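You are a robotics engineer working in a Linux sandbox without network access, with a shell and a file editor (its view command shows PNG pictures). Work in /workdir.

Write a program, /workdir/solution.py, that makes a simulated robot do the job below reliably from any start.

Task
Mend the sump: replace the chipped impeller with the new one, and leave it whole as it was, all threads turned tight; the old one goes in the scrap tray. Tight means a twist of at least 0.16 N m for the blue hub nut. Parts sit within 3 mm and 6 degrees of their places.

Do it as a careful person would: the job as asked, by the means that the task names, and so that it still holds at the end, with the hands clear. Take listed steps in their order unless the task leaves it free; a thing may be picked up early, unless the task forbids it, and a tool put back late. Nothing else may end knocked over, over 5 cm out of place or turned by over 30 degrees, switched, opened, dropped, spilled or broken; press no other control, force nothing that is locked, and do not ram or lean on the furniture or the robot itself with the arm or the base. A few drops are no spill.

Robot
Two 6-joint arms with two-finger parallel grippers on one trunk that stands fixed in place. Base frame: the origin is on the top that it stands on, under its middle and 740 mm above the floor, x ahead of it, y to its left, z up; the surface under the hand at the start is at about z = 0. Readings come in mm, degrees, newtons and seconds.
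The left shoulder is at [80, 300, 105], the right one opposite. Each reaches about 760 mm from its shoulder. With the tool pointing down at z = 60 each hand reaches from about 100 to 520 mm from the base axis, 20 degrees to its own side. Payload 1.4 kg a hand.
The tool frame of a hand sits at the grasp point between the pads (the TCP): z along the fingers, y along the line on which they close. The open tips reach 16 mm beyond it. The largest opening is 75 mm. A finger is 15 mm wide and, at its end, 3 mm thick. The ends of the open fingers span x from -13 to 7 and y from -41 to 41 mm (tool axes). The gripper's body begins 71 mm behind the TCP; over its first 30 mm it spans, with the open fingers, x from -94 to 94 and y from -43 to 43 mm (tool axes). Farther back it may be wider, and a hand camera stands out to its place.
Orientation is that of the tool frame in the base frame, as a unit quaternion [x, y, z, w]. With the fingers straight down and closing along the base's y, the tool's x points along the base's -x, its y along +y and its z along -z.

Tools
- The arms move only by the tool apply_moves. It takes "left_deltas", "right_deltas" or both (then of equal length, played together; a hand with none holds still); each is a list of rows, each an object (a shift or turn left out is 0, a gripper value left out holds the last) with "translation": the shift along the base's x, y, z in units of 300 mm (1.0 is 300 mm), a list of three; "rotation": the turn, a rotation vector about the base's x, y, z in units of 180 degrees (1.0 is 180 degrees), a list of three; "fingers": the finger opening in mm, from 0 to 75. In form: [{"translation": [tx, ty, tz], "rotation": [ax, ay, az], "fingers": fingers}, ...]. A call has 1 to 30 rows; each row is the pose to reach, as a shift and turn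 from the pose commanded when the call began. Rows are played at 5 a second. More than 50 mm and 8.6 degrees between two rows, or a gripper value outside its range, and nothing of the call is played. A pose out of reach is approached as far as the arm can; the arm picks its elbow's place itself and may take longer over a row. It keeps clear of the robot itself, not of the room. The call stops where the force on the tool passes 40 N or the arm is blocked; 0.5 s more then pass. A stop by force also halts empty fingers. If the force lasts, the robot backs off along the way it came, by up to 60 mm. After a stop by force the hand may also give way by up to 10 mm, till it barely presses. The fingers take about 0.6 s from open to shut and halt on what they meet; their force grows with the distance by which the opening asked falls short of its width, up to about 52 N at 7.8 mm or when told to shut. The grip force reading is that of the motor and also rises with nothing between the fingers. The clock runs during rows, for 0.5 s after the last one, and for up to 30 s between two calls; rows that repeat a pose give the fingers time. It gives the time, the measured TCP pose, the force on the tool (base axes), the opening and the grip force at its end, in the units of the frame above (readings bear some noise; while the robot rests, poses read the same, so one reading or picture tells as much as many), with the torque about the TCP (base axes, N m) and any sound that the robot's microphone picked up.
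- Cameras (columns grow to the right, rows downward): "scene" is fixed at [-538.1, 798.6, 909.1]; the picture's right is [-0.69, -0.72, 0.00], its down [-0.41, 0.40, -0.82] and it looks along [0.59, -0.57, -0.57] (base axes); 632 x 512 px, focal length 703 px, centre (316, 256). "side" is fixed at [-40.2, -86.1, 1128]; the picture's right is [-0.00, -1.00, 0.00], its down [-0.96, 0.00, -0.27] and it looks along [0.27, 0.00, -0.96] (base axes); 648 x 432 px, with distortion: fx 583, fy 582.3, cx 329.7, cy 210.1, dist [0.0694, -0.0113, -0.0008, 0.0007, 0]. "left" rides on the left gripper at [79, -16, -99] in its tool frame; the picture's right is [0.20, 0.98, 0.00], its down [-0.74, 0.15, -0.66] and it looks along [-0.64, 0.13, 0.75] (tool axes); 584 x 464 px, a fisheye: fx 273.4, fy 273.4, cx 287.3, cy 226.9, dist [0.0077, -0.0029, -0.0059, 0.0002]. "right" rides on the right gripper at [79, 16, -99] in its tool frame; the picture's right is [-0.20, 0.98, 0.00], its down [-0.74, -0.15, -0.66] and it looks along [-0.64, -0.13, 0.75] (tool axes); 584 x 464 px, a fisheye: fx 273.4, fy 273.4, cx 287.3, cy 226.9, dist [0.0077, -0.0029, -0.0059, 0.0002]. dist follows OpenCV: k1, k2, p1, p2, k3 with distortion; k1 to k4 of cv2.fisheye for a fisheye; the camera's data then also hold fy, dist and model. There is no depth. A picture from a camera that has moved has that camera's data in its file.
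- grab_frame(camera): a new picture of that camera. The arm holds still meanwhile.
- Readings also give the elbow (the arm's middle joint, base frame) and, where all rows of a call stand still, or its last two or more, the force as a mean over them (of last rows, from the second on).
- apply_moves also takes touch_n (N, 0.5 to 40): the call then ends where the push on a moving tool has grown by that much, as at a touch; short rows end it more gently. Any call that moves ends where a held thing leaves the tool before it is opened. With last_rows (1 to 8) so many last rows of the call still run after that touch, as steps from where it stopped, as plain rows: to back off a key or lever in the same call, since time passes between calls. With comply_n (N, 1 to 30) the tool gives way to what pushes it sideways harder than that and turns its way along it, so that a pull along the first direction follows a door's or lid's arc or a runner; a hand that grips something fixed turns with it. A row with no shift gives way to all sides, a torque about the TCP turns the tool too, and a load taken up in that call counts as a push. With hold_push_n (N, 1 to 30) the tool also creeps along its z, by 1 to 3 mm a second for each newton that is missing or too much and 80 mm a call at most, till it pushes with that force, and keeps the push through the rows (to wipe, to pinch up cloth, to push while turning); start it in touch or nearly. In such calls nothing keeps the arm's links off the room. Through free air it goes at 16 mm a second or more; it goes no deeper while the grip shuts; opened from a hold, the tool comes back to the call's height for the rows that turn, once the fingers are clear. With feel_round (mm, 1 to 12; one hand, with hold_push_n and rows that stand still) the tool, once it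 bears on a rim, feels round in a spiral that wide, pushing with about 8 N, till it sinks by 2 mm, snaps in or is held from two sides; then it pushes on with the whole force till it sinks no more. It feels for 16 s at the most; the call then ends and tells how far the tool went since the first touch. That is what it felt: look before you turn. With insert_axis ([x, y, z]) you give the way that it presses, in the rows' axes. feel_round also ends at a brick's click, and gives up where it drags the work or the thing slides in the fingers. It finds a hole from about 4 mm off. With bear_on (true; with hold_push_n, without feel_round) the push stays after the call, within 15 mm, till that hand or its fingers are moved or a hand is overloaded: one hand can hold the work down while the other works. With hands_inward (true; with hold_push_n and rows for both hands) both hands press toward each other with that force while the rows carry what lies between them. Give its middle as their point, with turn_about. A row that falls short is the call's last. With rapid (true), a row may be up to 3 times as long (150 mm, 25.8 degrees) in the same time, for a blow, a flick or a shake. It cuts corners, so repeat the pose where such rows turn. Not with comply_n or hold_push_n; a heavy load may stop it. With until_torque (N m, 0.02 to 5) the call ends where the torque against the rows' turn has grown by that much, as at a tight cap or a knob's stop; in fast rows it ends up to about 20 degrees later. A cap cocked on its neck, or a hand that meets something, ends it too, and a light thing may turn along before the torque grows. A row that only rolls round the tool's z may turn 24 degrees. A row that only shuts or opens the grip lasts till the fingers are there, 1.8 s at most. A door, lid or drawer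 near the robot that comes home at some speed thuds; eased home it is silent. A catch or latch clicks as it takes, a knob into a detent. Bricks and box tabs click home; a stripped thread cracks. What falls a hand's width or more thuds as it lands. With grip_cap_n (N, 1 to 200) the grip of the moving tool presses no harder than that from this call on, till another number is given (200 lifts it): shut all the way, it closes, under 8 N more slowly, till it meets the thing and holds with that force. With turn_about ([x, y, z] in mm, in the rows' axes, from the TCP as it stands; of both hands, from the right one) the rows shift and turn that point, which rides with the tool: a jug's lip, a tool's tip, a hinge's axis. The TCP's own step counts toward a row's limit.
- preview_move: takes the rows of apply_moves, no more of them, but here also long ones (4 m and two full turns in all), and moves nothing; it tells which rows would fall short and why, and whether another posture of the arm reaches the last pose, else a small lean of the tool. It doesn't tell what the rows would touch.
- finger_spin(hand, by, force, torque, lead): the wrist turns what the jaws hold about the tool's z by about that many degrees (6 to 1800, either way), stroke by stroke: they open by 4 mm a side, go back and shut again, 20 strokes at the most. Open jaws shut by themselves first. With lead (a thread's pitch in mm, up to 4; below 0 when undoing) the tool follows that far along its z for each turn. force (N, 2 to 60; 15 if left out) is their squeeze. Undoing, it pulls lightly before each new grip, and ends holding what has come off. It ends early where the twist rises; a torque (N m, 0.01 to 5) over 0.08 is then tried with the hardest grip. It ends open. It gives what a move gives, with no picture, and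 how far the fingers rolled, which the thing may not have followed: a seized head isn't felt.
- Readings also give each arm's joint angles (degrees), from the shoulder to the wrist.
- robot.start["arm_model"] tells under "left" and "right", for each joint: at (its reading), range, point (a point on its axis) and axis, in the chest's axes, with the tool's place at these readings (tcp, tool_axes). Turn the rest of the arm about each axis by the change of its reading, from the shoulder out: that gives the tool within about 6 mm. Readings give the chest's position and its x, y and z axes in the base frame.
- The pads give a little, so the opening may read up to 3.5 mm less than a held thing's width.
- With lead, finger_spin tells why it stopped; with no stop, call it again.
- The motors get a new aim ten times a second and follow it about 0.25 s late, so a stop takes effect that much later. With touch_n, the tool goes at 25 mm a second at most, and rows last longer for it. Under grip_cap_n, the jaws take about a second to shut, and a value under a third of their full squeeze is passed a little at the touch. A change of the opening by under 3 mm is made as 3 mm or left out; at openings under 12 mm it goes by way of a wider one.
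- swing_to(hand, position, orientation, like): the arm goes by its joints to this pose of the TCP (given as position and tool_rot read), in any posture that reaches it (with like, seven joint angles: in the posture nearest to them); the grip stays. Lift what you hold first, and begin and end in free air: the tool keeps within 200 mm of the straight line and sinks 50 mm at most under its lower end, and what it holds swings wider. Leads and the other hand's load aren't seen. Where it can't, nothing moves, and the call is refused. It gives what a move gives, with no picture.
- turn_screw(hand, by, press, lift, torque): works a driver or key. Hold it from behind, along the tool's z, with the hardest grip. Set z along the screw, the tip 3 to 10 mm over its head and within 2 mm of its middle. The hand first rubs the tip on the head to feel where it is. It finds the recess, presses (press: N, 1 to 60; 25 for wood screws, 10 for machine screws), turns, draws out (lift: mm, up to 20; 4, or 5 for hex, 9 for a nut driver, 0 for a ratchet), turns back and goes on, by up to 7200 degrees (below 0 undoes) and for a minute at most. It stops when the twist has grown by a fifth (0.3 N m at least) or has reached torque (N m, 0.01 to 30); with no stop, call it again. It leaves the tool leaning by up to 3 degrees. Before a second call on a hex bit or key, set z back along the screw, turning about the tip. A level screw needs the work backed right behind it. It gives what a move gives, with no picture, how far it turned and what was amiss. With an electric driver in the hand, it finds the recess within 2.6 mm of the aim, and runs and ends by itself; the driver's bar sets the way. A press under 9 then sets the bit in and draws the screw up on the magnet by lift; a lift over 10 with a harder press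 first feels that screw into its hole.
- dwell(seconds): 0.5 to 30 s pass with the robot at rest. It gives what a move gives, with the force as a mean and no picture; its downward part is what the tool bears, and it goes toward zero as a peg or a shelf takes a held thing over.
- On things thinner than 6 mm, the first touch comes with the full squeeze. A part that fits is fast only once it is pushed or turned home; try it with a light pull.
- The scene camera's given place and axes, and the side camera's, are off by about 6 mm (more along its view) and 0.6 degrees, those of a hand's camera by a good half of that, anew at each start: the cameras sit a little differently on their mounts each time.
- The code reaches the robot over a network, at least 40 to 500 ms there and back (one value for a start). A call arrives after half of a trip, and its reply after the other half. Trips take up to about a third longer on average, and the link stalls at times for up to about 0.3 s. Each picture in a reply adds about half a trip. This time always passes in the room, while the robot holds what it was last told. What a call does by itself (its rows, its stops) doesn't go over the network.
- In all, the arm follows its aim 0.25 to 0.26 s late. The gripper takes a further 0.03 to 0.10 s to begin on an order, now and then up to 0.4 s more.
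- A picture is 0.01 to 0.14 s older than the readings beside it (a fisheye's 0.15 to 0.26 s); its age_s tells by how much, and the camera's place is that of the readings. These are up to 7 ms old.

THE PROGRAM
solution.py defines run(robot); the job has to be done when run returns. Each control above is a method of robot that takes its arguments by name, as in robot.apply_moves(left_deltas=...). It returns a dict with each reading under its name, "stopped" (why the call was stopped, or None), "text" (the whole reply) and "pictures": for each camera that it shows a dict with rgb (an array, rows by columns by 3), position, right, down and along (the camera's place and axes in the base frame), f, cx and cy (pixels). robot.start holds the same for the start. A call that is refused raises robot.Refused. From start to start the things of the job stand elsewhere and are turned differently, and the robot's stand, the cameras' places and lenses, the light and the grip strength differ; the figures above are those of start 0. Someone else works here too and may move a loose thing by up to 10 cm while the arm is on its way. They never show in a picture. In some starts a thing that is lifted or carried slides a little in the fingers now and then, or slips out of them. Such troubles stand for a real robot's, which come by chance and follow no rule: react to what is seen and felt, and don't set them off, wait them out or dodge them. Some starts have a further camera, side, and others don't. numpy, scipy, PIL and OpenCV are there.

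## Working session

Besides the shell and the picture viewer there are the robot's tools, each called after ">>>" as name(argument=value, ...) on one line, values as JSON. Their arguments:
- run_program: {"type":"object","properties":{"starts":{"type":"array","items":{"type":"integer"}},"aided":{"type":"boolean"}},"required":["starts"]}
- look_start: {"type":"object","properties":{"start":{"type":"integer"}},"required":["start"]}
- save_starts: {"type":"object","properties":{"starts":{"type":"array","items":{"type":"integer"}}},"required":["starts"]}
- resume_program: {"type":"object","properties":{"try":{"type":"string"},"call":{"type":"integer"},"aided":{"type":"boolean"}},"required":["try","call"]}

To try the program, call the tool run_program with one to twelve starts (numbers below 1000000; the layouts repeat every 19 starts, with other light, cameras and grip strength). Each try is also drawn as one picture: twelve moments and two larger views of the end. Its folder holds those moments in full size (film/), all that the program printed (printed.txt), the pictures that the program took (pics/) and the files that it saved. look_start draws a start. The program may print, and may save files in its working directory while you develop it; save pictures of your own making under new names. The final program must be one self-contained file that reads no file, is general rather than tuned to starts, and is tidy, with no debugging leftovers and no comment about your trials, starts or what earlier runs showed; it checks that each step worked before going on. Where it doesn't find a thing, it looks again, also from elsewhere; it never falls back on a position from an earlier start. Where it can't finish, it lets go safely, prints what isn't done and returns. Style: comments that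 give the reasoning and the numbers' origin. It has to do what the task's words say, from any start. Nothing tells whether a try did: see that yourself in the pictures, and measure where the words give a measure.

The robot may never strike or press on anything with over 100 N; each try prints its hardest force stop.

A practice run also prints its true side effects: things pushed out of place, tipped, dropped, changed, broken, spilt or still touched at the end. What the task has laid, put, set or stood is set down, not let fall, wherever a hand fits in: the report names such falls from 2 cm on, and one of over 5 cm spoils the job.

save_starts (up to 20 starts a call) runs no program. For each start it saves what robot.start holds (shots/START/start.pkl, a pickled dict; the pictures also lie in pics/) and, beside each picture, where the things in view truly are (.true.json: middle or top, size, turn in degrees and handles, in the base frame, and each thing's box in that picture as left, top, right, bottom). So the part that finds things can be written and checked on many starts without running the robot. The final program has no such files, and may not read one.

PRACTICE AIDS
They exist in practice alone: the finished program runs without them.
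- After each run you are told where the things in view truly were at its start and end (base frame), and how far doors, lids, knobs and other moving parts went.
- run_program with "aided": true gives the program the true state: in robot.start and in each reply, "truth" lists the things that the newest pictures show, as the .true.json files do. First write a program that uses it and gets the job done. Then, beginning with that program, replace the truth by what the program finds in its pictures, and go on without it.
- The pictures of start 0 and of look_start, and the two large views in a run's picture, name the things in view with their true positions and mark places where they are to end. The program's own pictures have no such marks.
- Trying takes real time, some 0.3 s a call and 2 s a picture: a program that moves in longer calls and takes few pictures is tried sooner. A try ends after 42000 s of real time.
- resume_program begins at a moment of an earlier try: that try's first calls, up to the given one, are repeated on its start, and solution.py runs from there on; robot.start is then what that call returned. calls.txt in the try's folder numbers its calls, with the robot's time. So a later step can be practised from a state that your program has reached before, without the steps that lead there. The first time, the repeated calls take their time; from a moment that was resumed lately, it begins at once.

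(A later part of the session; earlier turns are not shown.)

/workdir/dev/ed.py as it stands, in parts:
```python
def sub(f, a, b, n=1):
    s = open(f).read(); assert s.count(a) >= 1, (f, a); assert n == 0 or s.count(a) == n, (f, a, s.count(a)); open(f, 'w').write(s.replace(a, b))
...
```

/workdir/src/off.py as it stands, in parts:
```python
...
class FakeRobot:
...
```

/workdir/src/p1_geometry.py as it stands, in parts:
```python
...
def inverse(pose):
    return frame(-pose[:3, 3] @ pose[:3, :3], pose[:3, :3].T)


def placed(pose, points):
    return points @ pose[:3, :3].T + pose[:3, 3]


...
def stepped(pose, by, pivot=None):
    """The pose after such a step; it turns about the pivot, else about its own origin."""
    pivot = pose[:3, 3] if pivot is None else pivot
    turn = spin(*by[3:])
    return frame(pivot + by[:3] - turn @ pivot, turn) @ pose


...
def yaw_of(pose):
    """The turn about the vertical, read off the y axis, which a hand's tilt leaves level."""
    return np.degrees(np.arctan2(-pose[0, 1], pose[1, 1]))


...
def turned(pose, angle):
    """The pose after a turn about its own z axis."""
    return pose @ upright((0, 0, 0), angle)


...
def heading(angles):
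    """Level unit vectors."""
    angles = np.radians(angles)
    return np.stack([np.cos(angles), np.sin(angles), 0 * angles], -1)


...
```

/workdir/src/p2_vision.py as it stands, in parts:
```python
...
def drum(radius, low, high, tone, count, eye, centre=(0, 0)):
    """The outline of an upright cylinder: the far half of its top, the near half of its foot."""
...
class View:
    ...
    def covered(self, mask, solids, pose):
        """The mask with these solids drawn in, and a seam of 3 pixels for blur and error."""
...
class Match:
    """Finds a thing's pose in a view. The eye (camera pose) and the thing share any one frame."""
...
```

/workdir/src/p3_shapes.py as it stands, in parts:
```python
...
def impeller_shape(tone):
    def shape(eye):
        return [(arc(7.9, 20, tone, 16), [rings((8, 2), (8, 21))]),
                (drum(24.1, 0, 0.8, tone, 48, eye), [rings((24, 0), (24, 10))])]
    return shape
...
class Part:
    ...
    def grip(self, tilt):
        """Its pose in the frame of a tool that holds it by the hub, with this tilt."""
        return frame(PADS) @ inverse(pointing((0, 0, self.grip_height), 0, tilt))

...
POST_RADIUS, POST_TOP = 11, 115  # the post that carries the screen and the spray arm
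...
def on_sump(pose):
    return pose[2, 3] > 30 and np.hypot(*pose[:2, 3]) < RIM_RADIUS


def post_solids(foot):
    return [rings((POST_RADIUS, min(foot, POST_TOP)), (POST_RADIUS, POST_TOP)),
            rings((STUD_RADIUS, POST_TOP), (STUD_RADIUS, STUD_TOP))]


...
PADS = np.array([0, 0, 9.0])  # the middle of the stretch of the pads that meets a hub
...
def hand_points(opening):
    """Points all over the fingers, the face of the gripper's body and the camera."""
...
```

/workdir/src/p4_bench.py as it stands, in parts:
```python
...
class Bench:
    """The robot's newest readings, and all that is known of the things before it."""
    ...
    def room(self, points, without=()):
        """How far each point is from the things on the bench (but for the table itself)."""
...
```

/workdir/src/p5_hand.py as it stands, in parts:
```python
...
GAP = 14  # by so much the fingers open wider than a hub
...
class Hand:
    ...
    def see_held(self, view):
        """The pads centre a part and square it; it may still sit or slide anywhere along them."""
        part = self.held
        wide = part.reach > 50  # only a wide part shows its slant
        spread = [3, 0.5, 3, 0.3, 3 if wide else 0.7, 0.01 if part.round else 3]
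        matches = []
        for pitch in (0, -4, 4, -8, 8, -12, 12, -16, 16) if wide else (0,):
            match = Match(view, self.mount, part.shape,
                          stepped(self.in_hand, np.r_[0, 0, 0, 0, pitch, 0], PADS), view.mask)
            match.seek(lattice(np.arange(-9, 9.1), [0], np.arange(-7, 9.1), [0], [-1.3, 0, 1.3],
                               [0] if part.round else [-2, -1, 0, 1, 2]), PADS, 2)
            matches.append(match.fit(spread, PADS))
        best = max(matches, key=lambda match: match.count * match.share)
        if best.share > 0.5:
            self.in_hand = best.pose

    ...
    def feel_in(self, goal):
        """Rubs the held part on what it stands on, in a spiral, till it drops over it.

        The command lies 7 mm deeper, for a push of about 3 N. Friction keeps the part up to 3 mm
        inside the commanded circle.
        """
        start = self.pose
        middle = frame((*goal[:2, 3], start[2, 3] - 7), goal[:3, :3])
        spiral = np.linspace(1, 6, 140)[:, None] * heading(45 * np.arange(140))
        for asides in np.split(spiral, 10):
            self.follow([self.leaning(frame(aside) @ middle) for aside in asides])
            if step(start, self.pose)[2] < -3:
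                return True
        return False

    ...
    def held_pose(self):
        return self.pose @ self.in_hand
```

```bash
cd /workdir/src; cat p6_plan.py
```

```text
# ---------------------------------------------------------------------------------------------
# Planning: which hand takes a part how, and where the parts wait
# ---------------------------------------------------------------------------------------------

STROKE = 120  # the nut's turn between two grips: half of what the wrist can roll
TILTS = range(-9, 28, 3)  # beyond these the fingertips would scrape what lies under a hub
MARGIN = 5  # by so much a hand strays from its course
TRIES = 100  # a search ends when the robot has refused so many ways
Carry = namedtuple('Carry', 'hand grip goal')  # grip: the part's pose in the tool's frame


def about(pose, margin):
    """The poses that a hand may take as it goes down to a pose."""
    asides = margin * heading(np.arange(0, 360, 90))
    return [frame(aside) @ raised(pose, -margin) for aside in [np.zeros(3), *asides]]


class Planner:
    def __init__(self, bench, hands):
        self.bench, self.hands = bench, hands
        self.berths = {}  # where the parts of the stack are to wait

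    def lift_from(self, part, pose):
        """How far a part has to rise straight before it may move sideways."""
        if not on_sump(pose):
            return max(30 - pose[2, 3], 0)
        return max((STUD_TOP if part in self.bench.stack else RIM_TOP) + 6 - pose[2, 3], 0)

    def turns(self, hand, part, pose, grip):
        """The turns about a part's axis at which the hand can hold it so, each with its cost."""
        bench = self.bench
        # Whatever sits over a part is off while that part is handled.
        gone = bench.parts[:min(bench.parts.index(part), 3)]
        gone = [other for other in gone if other.state == 'seated'] + [part]
        gone += [bench.tray] if part is bench.old else []
        screwed = part is bench.nut and on_sump(pose) and pose[2, 3] > POST_TOP - 3
        points, lift = hand_points(part.hub + GAP), self.lift_from(part, pose)
        found = {}
        for turn in range(0, 360, 15 if part.round else 180):
            tool = turned(pose, turn) @ inverse(grip)
            roll = wrapped(yaw_of(tool) - hand.polar(tool[:3, 3])[0] - screwed * STROKE / 2)
            room = bench.room(placed(tool, points), gone).min() if abs(roll) < 110 else 0
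            stroke = [turned(pose, turn - back) @ inverse(grip)
                      for back in (np.linspace(0, STROKE, 5) if screwed else [0])]
            if room > 2 and all(hand.joints_for(raised(tool, height)) is not None
                                for height in (lift, 0) for tool in stroke):
                found[turn] = abs(roll) / 30 + max(10 - room, 0)
        return found

    def offers(self, hand, goals):
        """The goals within a hand's range, dearer the farther they are from its best reach."""
        return [(cost + abs(out - 300) / 40, goal) for cost, goal in goals
                if 120 < (out := hand.polar(goal[:3, 3])[1]) < 540]

    def hover(self, part, grip):
        """The tool's pose from which a part is seen and then taken."""
        tool = part.pose @ inverse(grip)
        return raised(tool, 165 - tool[2, 3] if part.aboard else 65)

    def ways(self, part, goals, takes):
        """Ways to take a part to the goals as far as reach and room go, roughly the best first."""
        offers = [(cost + 0.6 * abs(tilt), goal, tilt, hand) for hand in self.hands
                  for cost, goal in self.offers(hand, goals) for tilt in TILTS]
        offers = (offer for offer in sorted(offers, key=lambda offer: offer[0])
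                  if takes(offer[3], offer[2]))
        found, count = [], itertools.count()
        for cost, goal, tilt, hand in itertools.islice(offers, 1000 if part.round else 10000):
            while found and found[0][0] < cost + 3:
                yield heapq.heappop(found)[2:]
            # The screen and the spray arm are to end turned as they were.
            strict = goal is part.seat and part.reach > 50
            for last, put in self.turns(hand, part, goal, part.grip(tilt)).items():
                for first, take in takes(hand, tilt).items():
                    total = cost + take + put + strict * abs(wrapped(last - first)) / 3
                    heapq.heappush(found, (total, next(count), hand, tilt, first, goal, last))
        yield from (way[2:] for way in sorted(found))

    def carry(self, part, goals, margin=MARGIN):
        """The best way to take a part to one of the goals, given as (cost, pose); or None."""
        takes = functools.cache(lambda hand, tilt: self.turns(hand, part, part.pose, part.grip(tilt)))
        approaches, refused = {}, set()
        for hand, tilt, first, goal, last in self.ways(part, goals, takes):
            way = Carry(hand, turned(part.grip(tilt), -first), turned(goal, last - first))
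            take, put = (hand, tilt, first), (hand, tilt, id(goal), last)
            if take not in approaches:
                approaches[take] = hand.route(hand.pose, self.hover(part, way.grip))
                if not hand.allows(approaches[take], *about(part.pose @ inverse(way.grip), margin)):
                    del takes(hand, tilt)[first]
            if first in takes(hand, tilt) and put not in refused:
                if self.leads(part, part.pose, way, approaches[take], margin):
                    return way
                refused.add(put)
            if len(refused) == TRIES:
                break
        return None

    def leads(self, part, start, way, approach=(), margin=MARGIN):
        """Whether the hand, after its approach, gets from a part's pose start to the way's goal."""
        tops = [raised(pose, self.lift_from(part, pose)) @ inverse(way.grip)
                for pose in (start, way.goal)]
        route = way.hand.route(*tops, part, way.grip)
        return way.hand.allows(route and [*approach, *route],
                               *about(way.goal @ inverse(way.grip), margin))

    def drop_off(self, hand):
        """A place on the table for the part in a hand, just as it sits there."""
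        part = hand.held
        offers = sorted(self.offers(hand, self.places_for(part)), key=lambda offer: offer[0])
        ways = (Carry(hand, hand.in_hand, turned(place, turn)) for _, place in offers
                for turns in [self.turns(hand, part, place, hand.in_hand)]
                for turn in sorted(turns, key=turns.get)[:2])
        for way in itertools.islice(ways, TRIES):
            if self.leads(part, hand.held_pose, way):
                return way.goal
        raise GiveUp(f'there is no room on the table for the {part.name}')

    def places_for(self, part):
        """Poses on the bare table with their costs: roomy ones near the sump are best."""
        bench = self.bench
        table = MAP[::5, ::5].reshape(-1, 3)
        table = table[self.hands[0].from_robot(table) > 100]  # so far the hand sticks out
        room = np.min([bench.room(MAP, [other for other in bench.parts if other.aboard])]
                      + [other.distance(MAP, pose) for other, pose in self.berths.items()
                         if other is not part and other.aboard], 0)
        places = []
        for yaw in [0] if part.round else range(0, 180, 15):
            spines = table[:, None] + part.spine @ spin(z=yaw).T
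            spare = room[cells(spines)].min(1) - part.radius
            costs = np.maximum(30 - spare, 0) / 2 + np.linalg.norm(table, axis=1) / 60
            places += [(cost, upright(place, yaw))
                       for cost, place in zip(costs[spare > 6], table[spare > 6])]
        return places

    def find_berths(self):
        """Gives each part that is still on the post a place to wait, the big ones first."""
        bench = self.bench
        for order in (bench.arm, bench.screen, bench.nut), (bench.screen, bench.arm, bench.nut):
            self.berths = {}
            for part in order:
                if part.state == 'seated':
                    way = self.carry(part, self.places_for(part))
                    if way is None:
                        break
                    self.berths[part] = way.goal
            else:
                return
        raise GiveUp('there is no room on the table for the parts')
```

```bash
cd /workdir/src; cat p7_job.py
```

```text
# ---------------------------------------------------------------------------------------------
# The job
# ---------------------------------------------------------------------------------------------

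PITCH = 1.75  # of the nut's thread
NUT_GRIP = 26  # the pads then slip at about 0.5 N m, which spares the thread
TIGHT = 0.38  # N m as read: the 0.16 asked for, 0.1 of the wrist's friction, and a reserve
MISHAPS = 15  # so many steps may go wrong before the job is given up


class Job:
    def __init__(self, robot):
        self.bench = Bench(robot)
        self.hands = [Hand(self.bench, name) for name in ('left', 'right')]
        self.planner = Planner(self.bench, self.hands)
        self.begun = self.tight = self.done = False
        self.undone = 0  # the nut's turn from where it was tight

    # What comes next

    def left_to_do(self):
        """The parts that are not yet where they are to end, in the order of their steps."""
        bench = self.bench
        order = [bench.old, bench.new, bench.screen, bench.arm, bench.nut]
        while order and order[0].state == ('scrapped' if order[0] is bench.old else 'seated'):
            if order.pop(0) is bench.nut and not self.tight:
                return [bench.nut]
        return order

    def advance(self):
        """Takes the next step. The state of things alone tells which, also after a mishap."""
        bench, to_do = self.bench, self.left_to_do()
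        full = [hand for hand in self.hands if hand.held]
        lost = [part for part in bench.parts if part.state == 'lost']
        in_the_way = [part for part in to_do[1:] if part.aboard]
        if not self.begun:
            self.begin()
        elif full:
            self.empty(full[0])
        elif lost:
            self.search(lost[0])
        elif in_the_way:
            self.take_off(in_the_way[-1])
        elif not to_do:
            self.finish()
        elif to_do[0] is bench.old:
            self.scrap(bench.old)
        else:
            self.put_on(to_do[0])

    # Looking round

    def lookout(self, hand, bearing=-15, out=220, roll=0):
        """A pose high over the bench, by default the hand's rest. Angles count inward."""
        bearing, roll = -hand.side * bearing, -hand.side * roll
        return pointing(hand.foot + heading(bearing) * out + (0, 0, 185), bearing + roll)

    def make_way(self, but=None):
        for hand in self.hands:
            rest = self.lookout(hand)
            if hand is not but and np.linalg.norm(step(hand.pose, rest)[:3]) > 30:
                hand.travel(rest)

    def look_at(self, place, hand=None):
        """A view of a place from high above, by the nearer hand unless one is named."""
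        hand = hand or min(self.hands, key=lambda hand: hand.polar(place)[1])
        self.make_way(hand)
        bearing, out = hand.polar(place)
        for farthest, roll in itertools.product((400, 300, 140), (0, -45, 45)):
            spot = hand.foot + heading(bearing) * np.clip(out - 30, 140, farthest) + (0, 0, 175)
            pose = pointing(spot, bearing + roll)
            if hand.allows(hand.route(hand.pose, pose, hand.held, hand.in_hand)):
                hand.travel(pose)
                break
        return hand.look()

    def survey(self):
        """Both hands look all over the bench. This calibrates them, too."""
        views = []
        for hand in self.hands:
            self.make_way(hand)
            seen = []
            for post in (10, 260, 25), (50, 250, 0), (85, 190, -35), (30, 180, -40), (-15, 220, 0):
                hand.travel(self.lookout(hand, *post), fingers=75)
                view = hand.look()
                seen += [view] if view.sighted or len(hand.sightings) >= 3 else []
            if len(hand.sightings) < 3:
                raise Mishap(f'the {hand.name} hand has not seen the sump')
            hand.wood = wood_in(seen)
            for view in seen:
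                view.compare_with(hand.wood)
            views += seen
        self.bench.chart(views)
        for part in self.bench.parts:
            if part.state == 'lost' or part.state == 'loose' and not part.aboard:
                if not self.bench.find(part, views):
                    part.state = 'lost'

    def begin(self):
        for hand in self.hands:
            hand.slide(self.lookout(hand), pace=30)
        self.survey()
        self.planner.find_berths()
        self.begun = True

    def search(self, part):
        """Finds a part that is not where it was: it may have been moved, or have fallen."""
        views = []
        for aside in (0, 0, 0), (-70, 70, 0), (-70, -70, 0):
            views.append(self.look_at(part.pose[:3, 3] + aside))
            if self.bench.find(part, views, within=160):
                return
        self.survey()
        if part.state == 'lost':
            raise GiveUp(f'the {part.name} is nowhere to be seen')

    def locate(self, part, view):
        """Takes the pose of a part that is at rest from a close view."""
        if not part.aboard:
            found = self.bench.find(part, [view], within=130)
        elif found := (pose := self.bench.inspect(part, view)) is not None:
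            off = step(part.seat, pose)
            if part.state == 'seated' and part is not self.bench.nut and off[2] < 3:
                pose = upright(part.seat[:3, 3], yaw_of(pose))  # its seat holds it truer than that
            part.pose = pose
        if not found:
            part.state = 'lost'
            raise Mishap(f'the {part.name} is not where it was')

    # Taking and setting down

    def plan(self, part, goal):
        """A way to take a part to the goal, else to any place; with a margin if there is one."""
        self.make_way()
        for hand in self.hands:  # the robot judges a way with the fingers as they stand
            hand.set_fingers(part.hub + GAP)
        for margin in MARGIN, 0:
            way = goal is not None and self.planner.carry(part, [(0, goal)], margin)
            if way := way or self.planner.carry(part, self.planner.places_for(part), margin):
                return way
        raise Mishap(f'neither hand can take the {part.name}')

    def reach_for(self, part, goal):
        """Brings open fingers round a part's hub, ready to take it to the goal (or any place)."""
        for _ in range(4):
            way, before = self.plan(part, goal), part.pose
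            hand = way.hand
            hand.travel(self.planner.hover(part, way.grip))
            self.locate(part, hand.look())
            change, tool = step(before, part.pose), part.pose @ inverse(way.grip)
            if (np.linalg.norm(change[:3]) < 15 and np.linalg.norm(change[3:]) < 10
                    and hand.allows([], tool)):
                hand.slide(raised(tool, 25))
                hand.settle(raised(tool, 20), 2)
                hand.slide(tool)
                hand.settle(tool, 0.8)
                return way
        raise Mishap(f'the {part.name} does not stay in one place')

    def pick_up(self, part, way):
        hand = way.hand
        if part.state != 'seated':
            hand.take(part)
        elif part is self.bench.nut:
            self.undo_nut(way._replace(goal=part.pose))
        else:
            hand.take(part)
            if part.reach < 50:
                self.pull_off(hand)
        self.lift(hand)

    def pull_off(self, hand):
        """An impeller is a push fit, which takes 5 to about 25 N."""
        rest, start = hand.aim, hand.pose
        for force in range(6, 40, 3):
            hand.press(rest, force)
            if step(start, hand.pose)[2] > 6:
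                return hand.relax()
        raise Mishap(f'the {hand.held.name} does not come off')

    def lift(self, hand):
        part, pose = hand.held, hand.held_pose
        top = raised(hand.pose, self.planner.lift_from(part, pose))
        hand.slide(top, pace=10)
        hand.settle(top, 2)
        if step(hand.pose, top)[2] > 4:
            raise Mishap(f'the {part.name} sticks')
        hand.look()

    def set_down(self, hand, pose, state):
        part = hand.held
        hand.travel(raised(hand.carrying(pose), 50))
        hand.look()
        hand.slide(raised(hand.carrying(pose), 16))
        hand.settle(raised(hand.carrying(pose), 12), 3)
        if hand.lower(hand.carrying(pose)) > 9:
            self.bench.mark(part.distance(MAP, pose) < 0, False)
            raise Mishap(f'something is in the way of the {part.name}')
        hand.relax()
        hand.let_go(state)
        hand.slide(raised(hand.pose, 65))

    def park(self, hand, pose):
        part = hand.held
        self.set_down(hand, pose, 'loose')
        self.locate(part, hand.look())

    def empty(self, hand):
        """Frees a hand after a mishap. What is fast stays; else it is set down on bare table."""
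        part = hand.held
        if on_sump(hand.held_pose) and self.planner.lift_from(part, hand.held_pose) > 3:
            if not hand.comes_up():
                home = part is self.bench.nut or step(part.seat, hand.held_pose)[2] < 3
                hand.let_go('seated' if home else 'loose')
                return self.withdraw(hand)
        self.lift(hand)
        self.park(hand, self.planner.drop_off(hand))

    def withdraw(self, hand):
        """Takes the open hand straight up from the sump."""
        hand.slide(raised(hand.pose, 165 - hand.pose[2, 3]))

    # The nut

    def stroke(self, way, start, end, lift=0):
        """The tool's poses as it turns the nut, at the height that the nut now has.

        The angles count from the way's goal, which is the strokes' anticlockwise end.
        """
        height = POST_TOP + self.undone * PITCH / 360 + lift
        angles = np.linspace(start, end, 2 + int(abs(end - start) / 7.6))[1:]
        return [upright((0, 0, height), yaw_of(way.goal) + angle) @ inverse(way.grip)
                for angle in angles]

    def regrip(self, way, start, end, force):
        """Turns the open hand back, and takes the nut anew."""
        poses = self.stroke(way, start, end)
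        way.hand.follow(poses)
        way.hand.settle(poses[-1], 1.2)
        self.bench.nut.pose = poses[-1] @ way.grip
        way.hand.take(self.bench.nut, force)

    def undo_nut(self, way):
        hand, self.tight = way.hand, False
        while self.undone < 3600:  # the stud has under seven turns of thread
            self.regrip(way, 0, -STROKE, GRIP)
            self.undone += STROKE
            turn = self.stroke(way, -STROKE, 0)
            # Towards the stroke's end the hand pulls, so that a free nut comes up at once.
            hand.follow([raised(pose, pull) for pose, pull in zip(turn, np.linspace(0, 10, len(turn)))])
            if step(turn[-1], hand.pose)[2] > 6:
                return
            hand.follow(turn[-1:])
            hand.let_go('seated')
        raise GiveUp('the nut does not come off')

    def start_nut(self, hand, goal):
        """Sets the nut on the stud and gives it a stroke; True if the thread has taken it."""
        hand.lower(hand.carrying(goal))
        hand.relax()
        hand.set_fingers(0, NUT_GRIP)
        self.undone = (goal[2, 3] - POST_TOP) * 360 / PITCH - STROKE
        way = Carry(hand, hand.in_hand, goal)
        hand.follow(self.stroke(way, 0, -STROKE, -4))
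        if not hand.comes_up():
            return True
        hand.follow(self.stroke(way, -STROKE, 0, 12))
        hand.set_fingers(0)
        return False

    def tighten_nut(self, way, start):
        """Screws the nut down; the open hand stands at the angle start of its stroke."""
        hand = way.hand
        while self.undone > -600:
            self.regrip(way, start, 0, NUT_GRIP)
            self.undone -= STROKE
            turn, start = self.stroke(way, 0, -STROKE, -2), -STROKE
            twist = 0
            if not hand.follow(turn, until_torque=0.12):
                # The twist has begun to rise: on by 3 degrees at a time, to the thread's stop.
                for angle in np.arange(wrapped(yaw_of(hand.pose) - yaw_of(turn[-1])), 0, -3):
                    hand.follow([upright((0, 0, 0), angle) @ turn[-1]])
                    if (twist := abs(hand.reading('torque')[2])) > TIGHT:
                        hand.relax()
                        break
            hand.let_go('seated')
            if twist > TIGHT:
                return
        raise Mishap('the nut does not draw tight')

    # Fitting the other parts

    def slip_on(self, hand, goal):
        """Lowers the held part over its post or shaft; False if it stands on top of that."""
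        part = hand.held
        if hand.lower(hand.carrying(raised(goal, -5))) > 3 and not hand.feel_in(hand.carrying(goal)):
            return False
        if hand.lower(hand.carrying(upright(part.seat[:3, 3], yaw_of(goal)))) > 4:
            raise Mishap(f'the {part.name} sticks on its way down')
        return True

    def snap_on(self, hand, goal):
        """Presses the impeller onto its shaft; True if it then withstands a light pull."""
        if not self.slip_on(hand, goal):
            return False
        hand.relax()
        rest = hand.aim
        for force in range(6, 31, 3):
            hand.press(rest, -force)
            if self.bench.heard('snap'):
                break
        hand.play([rest])
        return not hand.comes_up()

    def fit(self, hand, yaw):
        """Brings the held part over its seat, lines it up by sight, and puts it home."""
        part, bench = hand.held, self.bench
        mouth, put_home = {bench.nut: (STUD_TOP - 1, self.start_nut),
                           bench.new: (SHAFT_TOP, self.snap_on)}.get(part, (POST_TOP, self.slip_on))
        entry = upright((*part.seat[:2, 3], mouth), yaw)
        top = raised(entry, max(self.planner.lift_from(part, entry), 14))
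        hand.travel(hand.carrying(raised(top, 4)))
        hand.look()
        hand.settle(hand.carrying(top), 2)
        # The holes leave 0.7 mm of play, and the pictures are about as good as that.
        for aside in [np.zeros(3)] * 2 + list(1.5 * heading(np.arange(0, 360, 120))):
            goal = frame(aside) @ entry
            hand.slide(hand.carrying(raised(goal, 10)), pace=8)
            hand.settle(hand.carrying(raised(goal, 8)), 1)
            hand.look()
            for height in 8, 5, 2.5:
                hand.settle(hand.carrying(raised(goal, height)), 0.4)
            if put_home(hand, goal):
                hand.relax()
                return hand.let_go('seated')
        raise Mishap(f'the {part.name} does not go home')

    # The steps

    def take_off(self, part):
        berth = self.planner.berths.get(part)
        # Something may have been put there in the meantime.
        if berth is not None and not self.bench.is_free(part, berth, self.look_at(berth[:3, 3])):
            self.make_way()
            self.planner.find_berths()
            raise Mishap(f'the place for the {part.name} is taken')
        way = self.reach_for(part, berth)
        self.pick_up(part, way)
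        self.planner.berths.pop(part, None)
        self.park(way.hand, way.goal)

    def fetch(self, part, goal):
        """Picks a part up for its goal. If no hand reaches both, it is first moved nearer."""
        way = self.reach_for(part, goal)
        self.pick_up(part, way)
        if np.linalg.norm(step(way.goal, goal)[:3]) > 1:
            self.park(way.hand, way.goal)
            raise Mishap(f'the {part.name} had to be set down on the way')
        return way

    def scrap(self, part):
        bench = self.bench
        way = self.fetch(part, raised(bench.tray.pose, 4))
        hand = way.hand
        self.locate(bench.tray, self.look_at(bench.tray.pose[:3, 3], hand))
        self.set_down(hand, upright((*bench.tray.pose[:2, 3], 4), yaw_of(way.goal)), 'scrapped')
        if not bench.shows(part, hand.look()):
            part.state = 'lost'
            raise Mishap(f'the {part.name} is not in the tray')

    def put_on(self, part):
        nut = self.bench.nut
        if part is nut and nut.state == 'seated':  # on its thread, but not yet tight
            way = self.reach_for(nut, nut.seat)
            self.tighten_nut(way._replace(goal=nut.pose), 0)
        else:
            way = self.fetch(part, part.seat)
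            self.fit(way.hand, yaw_of(way.goal))
            if part is nut:
                self.tighten_nut(way, -STROKE)
        self.withdraw(way.hand)
        self.locate(part, way.hand.look())
        if step(part.seat, part.pose)[2] > 2.5:
            if part is nut:  # tight too early: it is cocked on its thread
                return self.take_off(nut)
            part.state = 'loose'
            raise Mishap(f'the {part.name} is not down in its seat')
        self.tight = part is nut

    def finish(self):
        self.make_way()
        self.done = True

    def stand_down(self):
        """Frees the hands and takes them clear, as far as that can be done."""
        for hand in self.hands:
            for way_out in self.empty, self.unload:
                with contextlib.suppress(Mishap, GiveUp, self.bench.robot.Refused):
                    if hand.held:
                        way_out(hand)
        with contextlib.suppress(Mishap, self.bench.robot.Refused):
            self.make_way()

    def unload(self, hand):
        """Sets the held part down on whatever lies straight under it."""
        while hand.held_pose[2, 3] > 0 and hand.lower(raised(hand.pose, -8)) < 0:
            pass
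        hand.relax()
        hand.let_go('loose')
        self.withdraw(hand)


def run(robot):
    job = Job(robot)
    for _ in range(MISHAPS):
        try:
            while not job.done:
                job.advance()
            print('The sump is mended.')
            return
        except (Mishap, robot.Refused) as mishap:
            print(f'Trying again: {mishap}.')
        except GiveUp as reason:
            print(f'Giving up: {reason}.')
            break
    job.stand_down()
    print('Not in its place, or not fast:', ', '.join(part.name for part in job.left_to_do()))
```

```bash
cd /workdir/src; cat dev.py mk.sh off.py; cat ../dev/l.py ../dev/ov.py ../dev/imp.py ../dev/end.py ../dev/troubles.py ../dev/ed.py; ls ../runs | tail -20
```

```text
# ---- development hooks (not part of the final program) ----
import pickle, time, traceback
np.set_printoptions(suppress=True, linewidth=250, precision=2)
_log = open('log.txt', 'w', buffering=1)
def log(*a): print(*a, file=_log)
_moves = []
_t0 = time.time(); _previews = [0]
class _Kill(Exception): pass
def _guard():
    if time.time() - _t0 > 2700 or _previews[0] > 1500: raise _Kill('dev guard')
_call = Bench.call
def _logged_call(self, control, **kw):
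    r = _call(self, control, **kw); self.ncall = getattr(self, 'ncall', 0) + 1
    extra = [l for l in r['text'].split('\n') if not (l.startswith(('left_', 'right_', 'chest', 't:', 'head pan', 'stops so far')) or 'joints allow' in l)]
    if extra: log('   !!', r['t'], [e.split('; the commanded')[0].split('(the readings')[0] for e in extra])
    _guard()
    return r
Bench.call = _logged_call
_play = Hand.play
def _logged_play(self, aims, *a, **kw):
    q0, a0 = self.joints, self.aim
    try: return _play(self, aims, *a, **kw)
    finally:
        import sys
        f = sys._getframe(1); names = []
        while f and len(names) < 3:
            if not f.f_code.co_name.startswith(('_', '<', 'follow')): names.append(f.f_code.co_name)
            f = f.f_back
        T = self.pose; r = self.bench.reply
        hp = (T @ self.in_hand) if self.held else None
        tr = [(t['centre'], t['yaw'], t['tilt']) for t in r.get('truth') or [] if self.held and 'centre' in t and t['name'].endswith(self.held.name)]
        log(f"{r['t']:.0f}", self.name[0], '<'.join(names), T[:3, 3].round(1), f'yaw {yaw_of(T):.0f} tilt {180-slant_of(T):.1f}', 'F', self.reading('wrist_force'), 'T', self.reading('torque'), 'w', self.opening,
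            '' if hp is None else f'part {hp[:3,3].round(1)} sl {slant_of(hp):.1f}', *tr)
        _moves.append(dict(hand=self.name, t=r['t'], by=names, q0=q0, a0=a0, aims=np.array(aims), aim=self.aim, q=self.joints, F=self.reading('wrist_force'), T=self.reading('torque'), p=self.reading('position'), held=self.held and self.held.name, stopped=r['stopped']))
Hand.play = _logged_play
_fit = Match.fit
_fits = []
def _logged_fit(self, *a, **kw):
    p0 = self.pose; _fit(self, *a, **kw)
    _fits.append(f'{getattr(self.shape, "__name__", "?")}:{self.share:.2f}/{self.count} d{step(p0, self.pose).round(1)}'); return self
Match.fit = _logged_fit
_vinit = View.__init__
def _v(self, pic): _vinit(self, pic); self.pic = pic
View.__init__ = _v
_look = Hand.look; _n = [0]
def _logged_look(self):
    _n[0] += 1; before = dict(offsets=self.offsets.copy(), origin=self.origin.copy(), in_hand=self.in_hand, n=len(self.sightings))
    if _fits: log('     fits', *_fits); _fits.clear()
    v = _look(self)
    pic = dict(v.pic); pic['rgb'] = cv2.imencode('.png', np.asarray(pic['rgb']))[1]
    pickle.dump(dict(pic=pic, hand=self.name, q=self.joints, w=self.opening, mount=self.mount, eye=v.eye, before=before, offsets=self.offsets, origin=self.origin, sighted=v.sighted,
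                     sighting=self.sightings[-1] if v.sighted else None, held=self.held and self.held.name, in_hand=self.in_hand, wood=self.wood, truth=self.bench.reply.get('truth'),
                     parts={p.name: (p.state, p.pose) for p in self.bench.parts}), open(f'look_{_n[0]:03d}.pkl', 'wb'))
    log(f'  LOOK {_n[0]}', self.name[0], v.sighted, *_fits, 'S', self.origin.round(1), '' if not self.held else f'inhand {self.in_hand[:3,3].round(1)}'); _fits.clear()
    return v
Hand.look = _logged_look
_run = run
def run(robot):
    t0 = time.time()
    try: _run(robot)
    except Exception: log(traceback.format_exc()); print(traceback.format_exc()[-600:])
    pickle.dump((_moves, {k: robot.start[k] for k in ('arm_model', 'chest position', 'chest axes') if k in robot.start}), open('moves.pkl', 'wb'))
    log('real', time.time() - t0, 'cpu', time.process_time())
_carry = Planner.carry
def _logged_carry(self, part, goals, *a):
    t = time.process_time(); w = _carry(self, part, goals, *a)
    if w is None: log('  PLAN', part.name, None); return w
    T0, T1 = part.pose @ inverse(w.grip), w.goal @ inverse(w.grip)
    log('  PLAN', part.name, w.hand.name, 'from', part.pose[:3, 3].round(), 'to', w.goal[:3, 3].round(), f'yaws {yaw_of(T0):.0f} {yaw_of(T1):.0f} tilt {180 - slant_of(T0):.0f} cpu {time.process_time() - t:.1f}', *a)
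    return w
Planner.carry = _logged_carry
_find = Bench.find
def _logged_find(self, part, views, **kw):
    ok = _find(self, part, views, **kw); log('  FIND', part.name, ok, part.pose[:3, 3].round(1), f'yaw {yaw_of(part.pose):.1f}', *_fits[-2:]); _fits.clear(); return ok
Bench.find = _logged_find
_allows = Hand.allows
def _logged_allows(self, route, *poses):
    _previews[0] += 1; _guard(); ok = _allows(self, route, *poses)
    pose = poses[0] if poses else route and route[-1]
    if not ok: log('  refused', self.name, None if pose is None else (pose[:3, 3].round(), f'yaw {yaw_of(pose):.0f} tilt {180-slant_of(pose):.0f}'), 'no route' if route is None else '')
    return ok
Hand.allows = _logged_allows
_inspect = Bench.inspect
def _logged_inspect(self, part, view):
    n = len(_fits); p = _inspect(self, part, view); best = max(_fits[n:], key=lambda f: int(f.split('/')[1].split()[0])); del _fits[n:]
    log('  INSPECT', part.name, None if p is None else step(part.seat, p).round(1), best); return p
Bench.inspect = _logged_inspect
_see_held = Hand.see_held
def _logged_see_held(self, view):
    n = len(_fits); ok = _see_held(self, view); best = max(_fits[n:], key=lambda f: int(f.split('/')[1].split()[0])); _fits[n:] = [best]; return ok
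Hand.see_held = _logged_see_held
def _traced(name):
    f = getattr(Job, name)
    def g(self, *a, **kw):
        log(f"STEP {self.bench.reply['t']:.0f} c{getattr(self.bench, 'ncall', 0)}", name, *[x.name for x in a if hasattr(x, 'name')])
        r = f(self, *a, **kw)
        if name in ('snap_on', 'slip_on', 'start_nut'): log('STEP   ->', r)
        return r
    setattr(Job, name, g)
for _name in 'begin empty search take_off scrap put_on finish snap_on slip_on start_nut tighten_nut stand_down'.split(): _traced(_name)
_advance = Job.advance
def _logged_advance(self):
    _dump(self)
    try: _advance(self)
    except Exception as e: log(f"STEP {self.bench.reply['t']:.0f} !!!!", type(e).__name__, e); raise
Job.advance = _logged_advance

_feel = Hand.feel_in
def _logged_feel(self, goal):
    log('STEP   feel'); r = _feel(self, goal); log('STEP   feel ->', r); return r
Hand.feel_in = _logged_feel
def _dump(job):
    b = job.bench
    if not job.begun: pickle.dump(dict(b.robot.start), open('start.pkl', 'wb')); return
    pickle.dump(dict(job={k: v for k, v in vars(job).items() if isinstance(v, (bool, int, float, str))},
        bench={k: np.float32(v) if v.dtype == float else v for k, v in vars(b).items() if isinstance(v, np.ndarray)}, parts={p.name: (p.state, p.pose) for p in b.parts},
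        berths={p.name: v for p, v in job.planner.berths.items()},
        hands=[{k: (v.name if isinstance(v, Part) else v) for k, v in vars(h).items() if k not in ('bench', 'chain')} for h in job.hands]), open(f"state_{b.reply['t']:.0f}.pkl", 'wb'))
def _restore(job, run, t):
    s = pickle.load(open(f'/workdir/runs/{run}/state_{t}.pkl', 'rb')); b = job.bench; named = {p.name: p for p in b.parts}
    vars(job).update(s['job']); vars(b).update(s['bench'])
    for n, (st, pose) in s['parts'].items(): named[n].state, named[n].pose = st, pose
    job.planner.berths = {named[n]: v for n, v in s['berths'].items()}
    for h, d in zip(job.hands, s['hands']): vars(h).update(d); h.held = named.get(d['held'])
RESUME = None
_init = Job.__init__
def _resumed_init(self, robot):
    if not RESUME: return _init(self, robot)
    class R:
        start = pickle.load(open(f'/workdir/runs/{RESUME[0]}/start.pkl', 'rb'))
    _init(self, R); self.bench.robot, self.bench.reply = robot, robot.start; _restore(self, *RESUME)
Job.__init__ = _resumed_init
#!/bin/bash
cd /workdir/src; cat p[0-9]*.py "$@" > /workdir/solution.py; python3 -m py_compile /workdir/solution.py
# offline helpers
import os; os.environ['OMP_NUM_THREADS']='1'; os.environ['OPENBLAS_NUM_THREADS']='1'
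import glob,pickle,sys,time
for _f in sorted(glob.glob('/workdir/src/p[0-9]*.py')): exec(compile(open(_f).read(),_f,'exec'))
np.set_printoptions(suppress=True,linewidth=200,precision=2)
def draw(m,img=None,sc=1,window=2):
    v=m.view
    if img is None: img=cv2.resize(np.uint8(np.clip(v.image,0,255))[...,::-1],None,fx=sc,fy=sc,interpolation=cv2.INTER_CUBIC)
    P,uv,n,t=m.outline()
    if not len(P): return img
    o,c=v.edge_offsets(uv,n,t,window)
    for p,a,b in zip(uv,o,c):
        cv2.circle(img,tuple(np.int32(((p+.5)*sc-.5)*16)),16,(0,255,0) if b>.035 and abs(a)<1 else (0,0,255),-1,cv2.LINE_AA,4)
    return img
def mont(ims,cols,f='/tmp/m.png'):
    ims=list(ims)
    while len(ims)%cols: ims.append(ims[0]*0)
    cv2.imwrite(f,np.vstack([np.hstack(ims[i:i+cols]) for i in range(0,len(ims),cols)]))
def find_mount(view,name,w):
    eye=camera_mount(name); e=finger_edges(w)
    m=Match(view,eye,lambda _:[(e,[])],np.eye(4),view.blind)
    m.seek(lattice(*[np.arange(-8,8.1)]*3),eye[:3,3],2.5).fit([3,3,3,.25,.25,.25],eye[:3,3],(4,3,2,2))
    return inverse(m.pose)@eye,m
def old_snap(f,closed=True,st=0):
    h='left' if 'left' in f else 'right'
    d=pickle.load(open(f'/workdir/shots/{st}/start.pkl','rb')); M,_=find_mount(View(d['pictures'][h]),h,74.9)
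    e=pickle.load(open(f'/workdir/runs/{f}.pkl','rb')); v=View(e['pic']); mk=v.covered(v.blind,hand_solids(e['w']),inverse(M))
    dq=np.array({'left':[-.41,.75,-.39,1.28,.13,-1.94],'right':[-0.41,1.16,-0.94,2.25,1.27,-2.09]}[h])
    T=frame((-283,-60,0))@Chain(d,h).forward(e['q']+dq)[0]
    m=Match(v,T@M,lambda eye:sump_layers(eye,closed),np.eye(4),mk).fit([4,4,4,.5,.5,.5],T[:3,3],(8,5,3,2,2))
    T=inverse(m.pose)@T
    return v,T,M,mk,m,e
def top(v,eye,c,z,half,res):
    G=lattice(np.arange(-half[0],half[0],res),np.arange(-half[1],half[1],res),[z]).reshape(len(np.arange(-half[0],half[0],res)),-1,3)
    return sample(v.image,v.pixels(placed(inverse(eye)@c,G)))
def load_view(f):
    e=pickle.load(open(f,'rb')); pic=dict(e['pic']); pic['rgb']=cv2.imdecode(pic['rgb'],1)
    v=View(pic); v.e=e; v.eye=e['eye']; v.wood=e['wood']; v.hand=e['hand']; v.sighted=e['sighted']
    v.mask=v.covered(v.blind,hand_solids(e['w']),inverse(e['mount']))
    return v
class FakeRobot:
    def __init__(s,st): s.start=pickle.load(open(f'/workdir/shots/{st}/start.pkl','rb'))
def mapimg(a): return np.ascontiguousarray(a[::-1,::-1])
import sys,re
# compact log: dev/l.py run from_t to_t [regex-to-drop]
f=sys.argv[1]; a=float(sys.argv[2]); b=float(sys.argv[3]); drop=sys.argv[4] if len(sys.argv)>4 else '^$'
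t=0
for l in open(f'/workdir/runs/{f}/log.txt'):
    m=re.match(r'(\d+) ',l)
    if m: t=int(m.group(1))
    l=re.sub(r"'stops so far[^']*',? ?|'head pan[^']*',? ?",'',l)
    if re.search(r'!! \S+ \[\]',l): continue
    if a<=t<=b and not re.search(drop,l):
        l=re.sub(r'<(run|take_off|put_on|g|advance)\b','',l.rstrip()); l=re.sub(r'\[ +','[',l); l=re.sub(r' +',' ',l); l=re.sub(r'\.0\b','',l); l=re.sub(r' T \[\S+ \S+ (\S+?) ?\]',r' Tz \1',l)
        print(l[:230])
exec(open('/workdir/src/off.py').read())
def setup(v,st=0):
    b=Bench(FakeRobot(st))
    for p in b.parts: p.state,p.pose=v.e['parts'][p.name]
    held=[p for p in b.parts if p.name==v.e['held']]
    v.mask0=v.mask
    if held: v.mask=v.covered(v.mask,held[0].solids,inverse(v.e['mount'])@v.e['in_hand'])
    return b,(held[0] if held else None)
if __name__=='__main__':
    ims=[]
    for f in sys.argv[1:]:
        r,n=f.split(':'); v=load_view(f'/workdir/runs/{r}/look_{int(n):03d}.pkl'); b,h=setup(v)
        m=Match(v,v.eye,b.shape,np.eye(4),v.mask); im=draw(m,sc=1.5)
        if h: draw(Match(v,v.e['mount'],h.shape,v.e['in_hand'],v.mask0),im,sc=1.5)
        print(f,step(camera_mount(v.hand),v.e['mount']),v.e['offsets'],v.e['origin']); ims.append(im)
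    mont(ims,2)
import re,sys,pickle,numpy as np
# impeller estimate minus truth over the first insertion try
for d in sys.argv[1:]:
    L=open(d+'/log.txt').read(); i=L.find('put_on new impeller'); j=L.find('snap_on',i)
    if j<0: continue
    S=[t for t in pickle.load(open(d+'/look_002.pkl','rb'))['truth'] if 'screen' in t['name']][0]['centre']; S=np.array([S[0]+.33,S[1],11])
    seg=L[i:j]; k=seg.rfind('LOOK'); E=[]
    for m in re.finditer(r'\d+ (\w) \S*fit\S* \[(.*?)\] yaw (\S+) tilt (\S+) .*part \[(.*?)\] sl (\S+) \(\[(.*?)\]',seg[k:]):
        E.append(np.array(m[5].split(),float)-(np.array(m[7].split(','),float)-S))
    looks=re.findall(r'LOOK (\d+) \w \w+ shape:(\S+) d\[.*?\] shape:(\S+)',seg)
    if E: print(d[5:],m[1],'yaw',m[3],'tilt',m[4],'err',np.mean(E,0).round(1),len(E),looks[-3:])
import sys,glob,pickle
for d in sys.argv[1:]:
    out={}
    for f in sorted(glob.glob(d+'/look_*.pkl')):
        for t in pickle.load(open(f,'rb'))['truth'] or []:
            if t.get('centre') is not None and any(k in t['name'] for k in ('impeller','screen','spray','hub nut','scrap tray')): out[t['name'].split()[-2][:4]]=(*map(int,t['centre']),int(t['yaw']),int(t['tilt']))
    print(d[5:],*[f'{k}{v}'.replace(' ','') for k,v in out.items()])
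import re,sys,glob,pickle,numpy as np
exec(open('/workdir/src/off.py').read())
for d in sys.argv[1:]:
    prev=None; last={}
    for f in sorted(glob.glob(d+'/look_*.pkl')):
        e=pickle.load(open(f,'rb'))
        if e['held']:
            s=step(e['before']['in_hand'],e['in_hand'])
            if prev==e['held'] and (np.linalg.norm(s[:3])>2.5 or np.linalg.norm(s[3:])>3): print(d,f[-7:-4],e['held'],'in-hand change',s.round(1))
        prev=e['held']
        for t in e['truth'] or []:
            if 'centre' not in t or t['centre'] is None: continue
            n=[k for k in e['parts'] if t['name'].endswith(k)]
            if not n: continue
            st=e['parts'][n[0]][0]; c=np.array(t['centre'])
            if n[0] in last and last[n[0]][0]==st!='held' and np.linalg.norm(c-last[n[0]][1])>6 and last[n[0]][2]: print(d,f[-7:-4],n[0],'moved',last[n[0]][1],c)
            last[n[0]]=(st,c,True)
        for k,(st,_) in e['parts'].items():
            if st=='held' and k in last: del last[k]
def sub(f, a, b, n=1):
    s = open(f).read(); assert s.count(a) >= 1, (f, a); assert n == 0 or s.count(a) == n, (f, a, s.count(a)); open(f, 'w').write(s.replace(a, b))
def between(f, a, b, new):
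    s = open(f).read(); i = s.index(a); j = s.index(b, i) if b else len(s); open(f, 'w').write(s[:i] + new + s[j:])
025_start16
025_start17
025_start18
025_start3
025_start4
026_start13
027_start13
028_start13
029_start1
029_start12
029_start13
029_start14
029_start15
029_start17
029_start2
029_start5
029_start6
029_start7
029_start8
029_start9
```

```bash
cd /workdir; cat > /tmp/t1.py <<'E'
exec(open('/workdir/src/off.py').read())
b=Bench(FakeRobot(0))
for p in b.stack+[b.old]: p.state='lost'
pts=hand_points(14.8+GAP)
for tilt in (0,9,18):
    out=[]
    for yaw in range(-180,180,15):
        tool=turned(b.new.seat,yaw)@inverse(b.new.grip(tilt))
        out.append(f'{yaw}:{b.room(placed(tool,pts),[b.new]).min():.0f}')
    print(tilt,*out)
E
python3 /tmp/t1.py; python3 dev/imp.py runs/029_start* ; grep -h "PLAN new\|PLAN chipped" runs/029_start*/log.txt | cut -c1-140
```

```text
0 -180:3 -165:1 -150:6 -135:6 -120:6 -105:7 -90:8 -75:7 -60:6 -45:6 -30:6 -15:1 0:3 15:9 30:3 45:0 60:-5 75:-8 90:3 105:-8 120:-5 135:0 150:3 165:9
9 -180:7 -165:0 -150:0 -135:7 -120:8 -105:9 -90:9 -75:9 -60:8 -45:7 -30:0 -15:0 0:7 15:7 30:6 45:4 60:-4 75:-3 90:5 105:-3 120:-4 135:4 150:6 165:7
18 -180:9 -165:3 -150:-4 -135:-1 -120:5 -105:9 -90:4 -75:9 -60:5 -45:-1 -30:-4 -15:3 0:9 15:8 30:8 45:4 60:1 75:3 90:9 105:3 120:1 135:4 150:8 165:8
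029_start1 l yaw 15 tilt 1.8 err [-0.4 -0.3  0.8] 19 [('32', '0.80/35', '0.92/118'), ('33', '0.86/38', '0.91/176'), ('34', '0.89/39', '0.88/157')]
029_start12 r yaw 15 tilt 2.1 err [-0.6 -0.2  1.1] 13 [('32', '0.79/34', '0.91/107'), ('33', '0.91/39', '0.93/197'), ('34', '0.93/40', '0.87/159')]
029_start13 r yaw 90 tilt 28.8 err [-0.2  1.1  1.2] 15 [('32', '0.80/37', '0.89/119'), ('33', '0.82/37', '0.94/196'), ('34', '0.87/39', '0.90/191')]
029_start14 l yaw -90 tilt 1.7 err [-0.5  0.8  2.8] 6 [('32', '0.73/32', '0.94/141'), ('33', '0.73/32', '0.99/114'), ('34', '0.66/29', '1.00/112')]
029_start15 l yaw -90 tilt 1.5 err [-0.   0.9  2. ] 10 [('32', '0.88/38', '0.87/103'), ('33', '0.84/36', '0.98/117'), ('34', '0.67/29', '0.97/114')]
029_start17 l yaw -90 tilt 2.0 err [-0.5  0.2  1.6] 13 [('32', '0.80/35', '0.74/29'), ('33', '0.89/39', '1.00/115'), ('34', '0.59/26', '1.00/115')]
029_start2 l yaw 15 tilt 1.5 err [-0.  -0.6  1.5] 13 [('33', '0.80/35', '0.89/117'), ('34', '0.98/43', '0.94/199'), ('35', '0.95/42', '0.95/185')]
029_start5 l yaw -90 tilt 1.6 err [-1.2  0.4  2.5] 15 [('32', '0.72/31', '0.89/135'), ('33', '0.91/39', '0.99/109'), ('34', '0.58/25', '1.00/110')]
029_start6 l yaw 15 tilt 1.9 err [-0.4 -0.2  2.1] 6 [('32', '0.70/31', '0.94/140'), ('33', '0.89/39', '0.83/165'), ('34', '0.89/39', '0.88/163')]
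029_start7 l yaw -90 tilt 2.1 err [-0.2  0.1  1.7] 6 [('32', '0.80/35', '0.90/129'), ('33', '0.84/38', '1.00/119'), ('34', '0.64/29', '0.99/115')]
029_start8 r yaw 15 tilt 0.7 err [-0.1  0.4  1.4] 13 [('32', '0.58/25', '0.89/70'), ('33', '0.91/39', '0.95/195'), ('34', '0.88/38', '0.94/168')]
029_start9 l yaw -90 tilt 7.4 err [-2.3  5.4  9.2] 24 [('32', '0.64/29', '0.86/114'), ('33', '0.68/30', '0.80/82'), ('34', '0.51/23', '0.71/75')]
  PLAN chipped impeller right from [  0. -46.  47.] to [   6. -199.    2.] yaws 15 13 tilt 0 cpu 0.2 5
  PLAN new impeller left from [ 79. 176.  -2.] to [  0. -46.  47.] yaws -30 15 tilt 0 cpu 0.8 5
  PLAN chipped impeller right from [  0. -46.  47.] to [  60. -273.    3.] yaws 15 26 tilt 0 cpu 0.2 5
  PLAN new impeller right from [-206.   64.    2.] to [  0. -46.  47.] yaws 90 15 tilt 0 cpu 0.7 5
  PLAN chipped impeller right from [  0. -46.  47.] to [  27. -269.   -1.] yaws 15 30 tilt 12 cpu 0.5 5
  PLAN new impeller right from [-316.   70.   -3.] to [  0. -46.  47.] yaws 75 90 tilt 27 cpu 27.6 5
  PLAN chipped impeller right from [  0. -46.  47.] to [ -41. -291.    4.] yaws 15 21 tilt 0 cpu 0.3 5
  PLAN new impeller left from [-113.  172.   -1.] to [  0. -46.  47.] yaws -15 -90 tilt 0 cpu 0.5 5
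  PLAN chipped impeller right from [  0. -46.  47.] to [ -28. -193.    6.] yaws 15 29 tilt 0 cpu 0.3 5
  PLAN new impeller left from [-63. 162.  -3.] to [  0. -46.  47.] yaws -45 -90 tilt 0 cpu 0.6 5
  PLAN chipped impeller right from [  0. -46.  47.] to [  55. -308.    2.] yaws 15 -3 tilt 0 cpu 0.3 5
  PLAN new impeller left from [-136.  145.   -0.] to [  0. -46.  47.] yaws -60 -90 tilt 0 cpu 2.1 5
  PLAN chipped impeller right from [  0. -46.  47.] to [ -37. -309.    2.] yaws 15 18 tilt 0 cpu 0.3 5
  PLAN new impeller left from [-35. 214.  -1.] to [  0. -46.  47.] yaws -15 -90 tilt 0 cpu 0.4 5
  PLAN new impeller left from [-95. 221.   0.] to [  0. -46.  47.] yaws 15 15 tilt 0 cpu 0.6 5
  PLAN chipped impeller right from [  0. -46.  47.] to [   8. -268.   -2.] yaws 15 20 tilt 0 cpu 0.2 5
  PLAN new impeller left from [-170.  121.   -0.] to [  0. -46.  47.] yaws -90 -90 tilt 0 cpu 2.0 5
  PLAN chipped impeller right from [  0. -46.  47.] to [ -50. -286.    3.] yaws 15 31 tilt 0 cpu 0.3 5
  PLAN new impeller left from [-108.  153.    1.] to [  0. -46.  47.] yaws -15 15 tilt 0 cpu 0.6 5
  PLAN chipped impeller right from [  0. -46.  47.] to [   3. -244.    1.] yaws 15 26 tilt 0 cpu 0.3 5
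  PLAN new impeller left from [ -9. 174.  -1.] to [  0. -46.  47.] yaws -30 -90 tilt 0 cpu 0.6 5
  PLAN chipped impeller right from [  0. -46.  47.] to [ -35. -179.    7.] yaws 15 27 tilt 0 cpu 0.2 5
  PLAN new impeller right from [-234.  104.    1.] to [  0. -46.  47.] yaws 90 15 tilt 0 cpu 0.4 5
  PLAN chipped impeller right from [  0. -46.  47.] to [  56. -299.    2.] yaws 15 -0 tilt 0 cpu 0.4 5
  PLAN new impeller left from [-189.  192.   -3.] to [  0. -46.  47.] yaws -15 -90 tilt 6 cpu 1.6 5
  PLAN new impeller left from [-44. 165.   0.] to [  0. -46.  47.] yaws -30 -90 tilt 6 cpu 1.0 5
  PLAN new impeller left from [-43. 165.  -0.] to [  0. -46.  47.] yaws -30 -90 tilt 6 cpu 1.0 5
  PLAN new impeller left from [-42. 167.  -0.] to [  0. -46.  47.] yaws -30 -90 tilt 6 cpu 1.1 5
  PLAN new impeller left from [-44. 167.   0.] to [  0. -46.  47.] yaws -30 -90 tilt 6 cpu 0.8 5
  PLAN new impeller left from [-43. 165.   0.] to [  0. -46.  47.] yaws -30 -90 tilt 6 cpu 1.1 5
```

```bash
cd /workdir/src; cat > /tmp/e.py <<'E'
exec(open('/workdir/dev/ed.py').read())
sub('p5_hand.py','''        matches = []
        for pitch in (0, -4, 4, -8, 8, -12, 12, -16, 16) if wide else (0,):
            match = Match(view, self.mount, part.shape,
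                          stepped(self.in_hand, np.r_[0, 0, 0, 0, pitch, 0], PADS), view.mask)
''','''        height = self.held_pose[2, 3]
        post = post_solids(height + 5) if on_sump(self.held_pose) and height < POST_TOP else []
        mask = view.covered(view.mask, post, inverse(self.pose @ self.mount))
        matches = []
        for pitch in (0, -4, 4, -8, 8, -12, 12, -16, 16) if wide else (0,):
            match = Match(view, self.mount, part.shape,
                          stepped(self.in_hand, np.r_[0, 0, 0, 0, pitch, 0], PADS), mask)
''')
sub('p5_hand.py','''        The command lies 7 mm deeper, for a push of about 3 N. Friction keeps the part up to 3 mm
        inside the commanded circle.''','''        The command lies 7 mm deeper, for a push of about 3 N. Friction keeps the part up to 5 mm
        inside the commanded circle.''')
sub('p5_hand.py','''np.linspace(1, 6, 140)[:, None] * heading(45 * np.arange(140))
        for asides in np.split(spiral, 10):''','''np.linspace(1, 9, 224)[:, None] * heading(45 * np.arange(224))
        for asides in np.split(spiral, 16):''')
sub('p6_plan.py','''                found[turn] = abs(roll) / 30 + max(10 - room, 0)
''','''                found[turn] = abs(roll) / 30 + max(10 - room, 0)
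                # The camera sits along the tool's x; from beyond the post it cannot see the shaft.
                found[turn] += 8 * max(tool[1, 0], 0) * (part is bench.new and on_sump(pose))
''')
sub('p7_job.py','yaw_of(goal)))) > 4:','yaw_of(goal)))) > 6:')
sub('p3_shapes.py','drum(24.1, 0, 0.8','drum(24.2, 0, 0.8')
E
python3 /tmp/e.py; ./mk.sh dev.py
```

```text
(no output)
```

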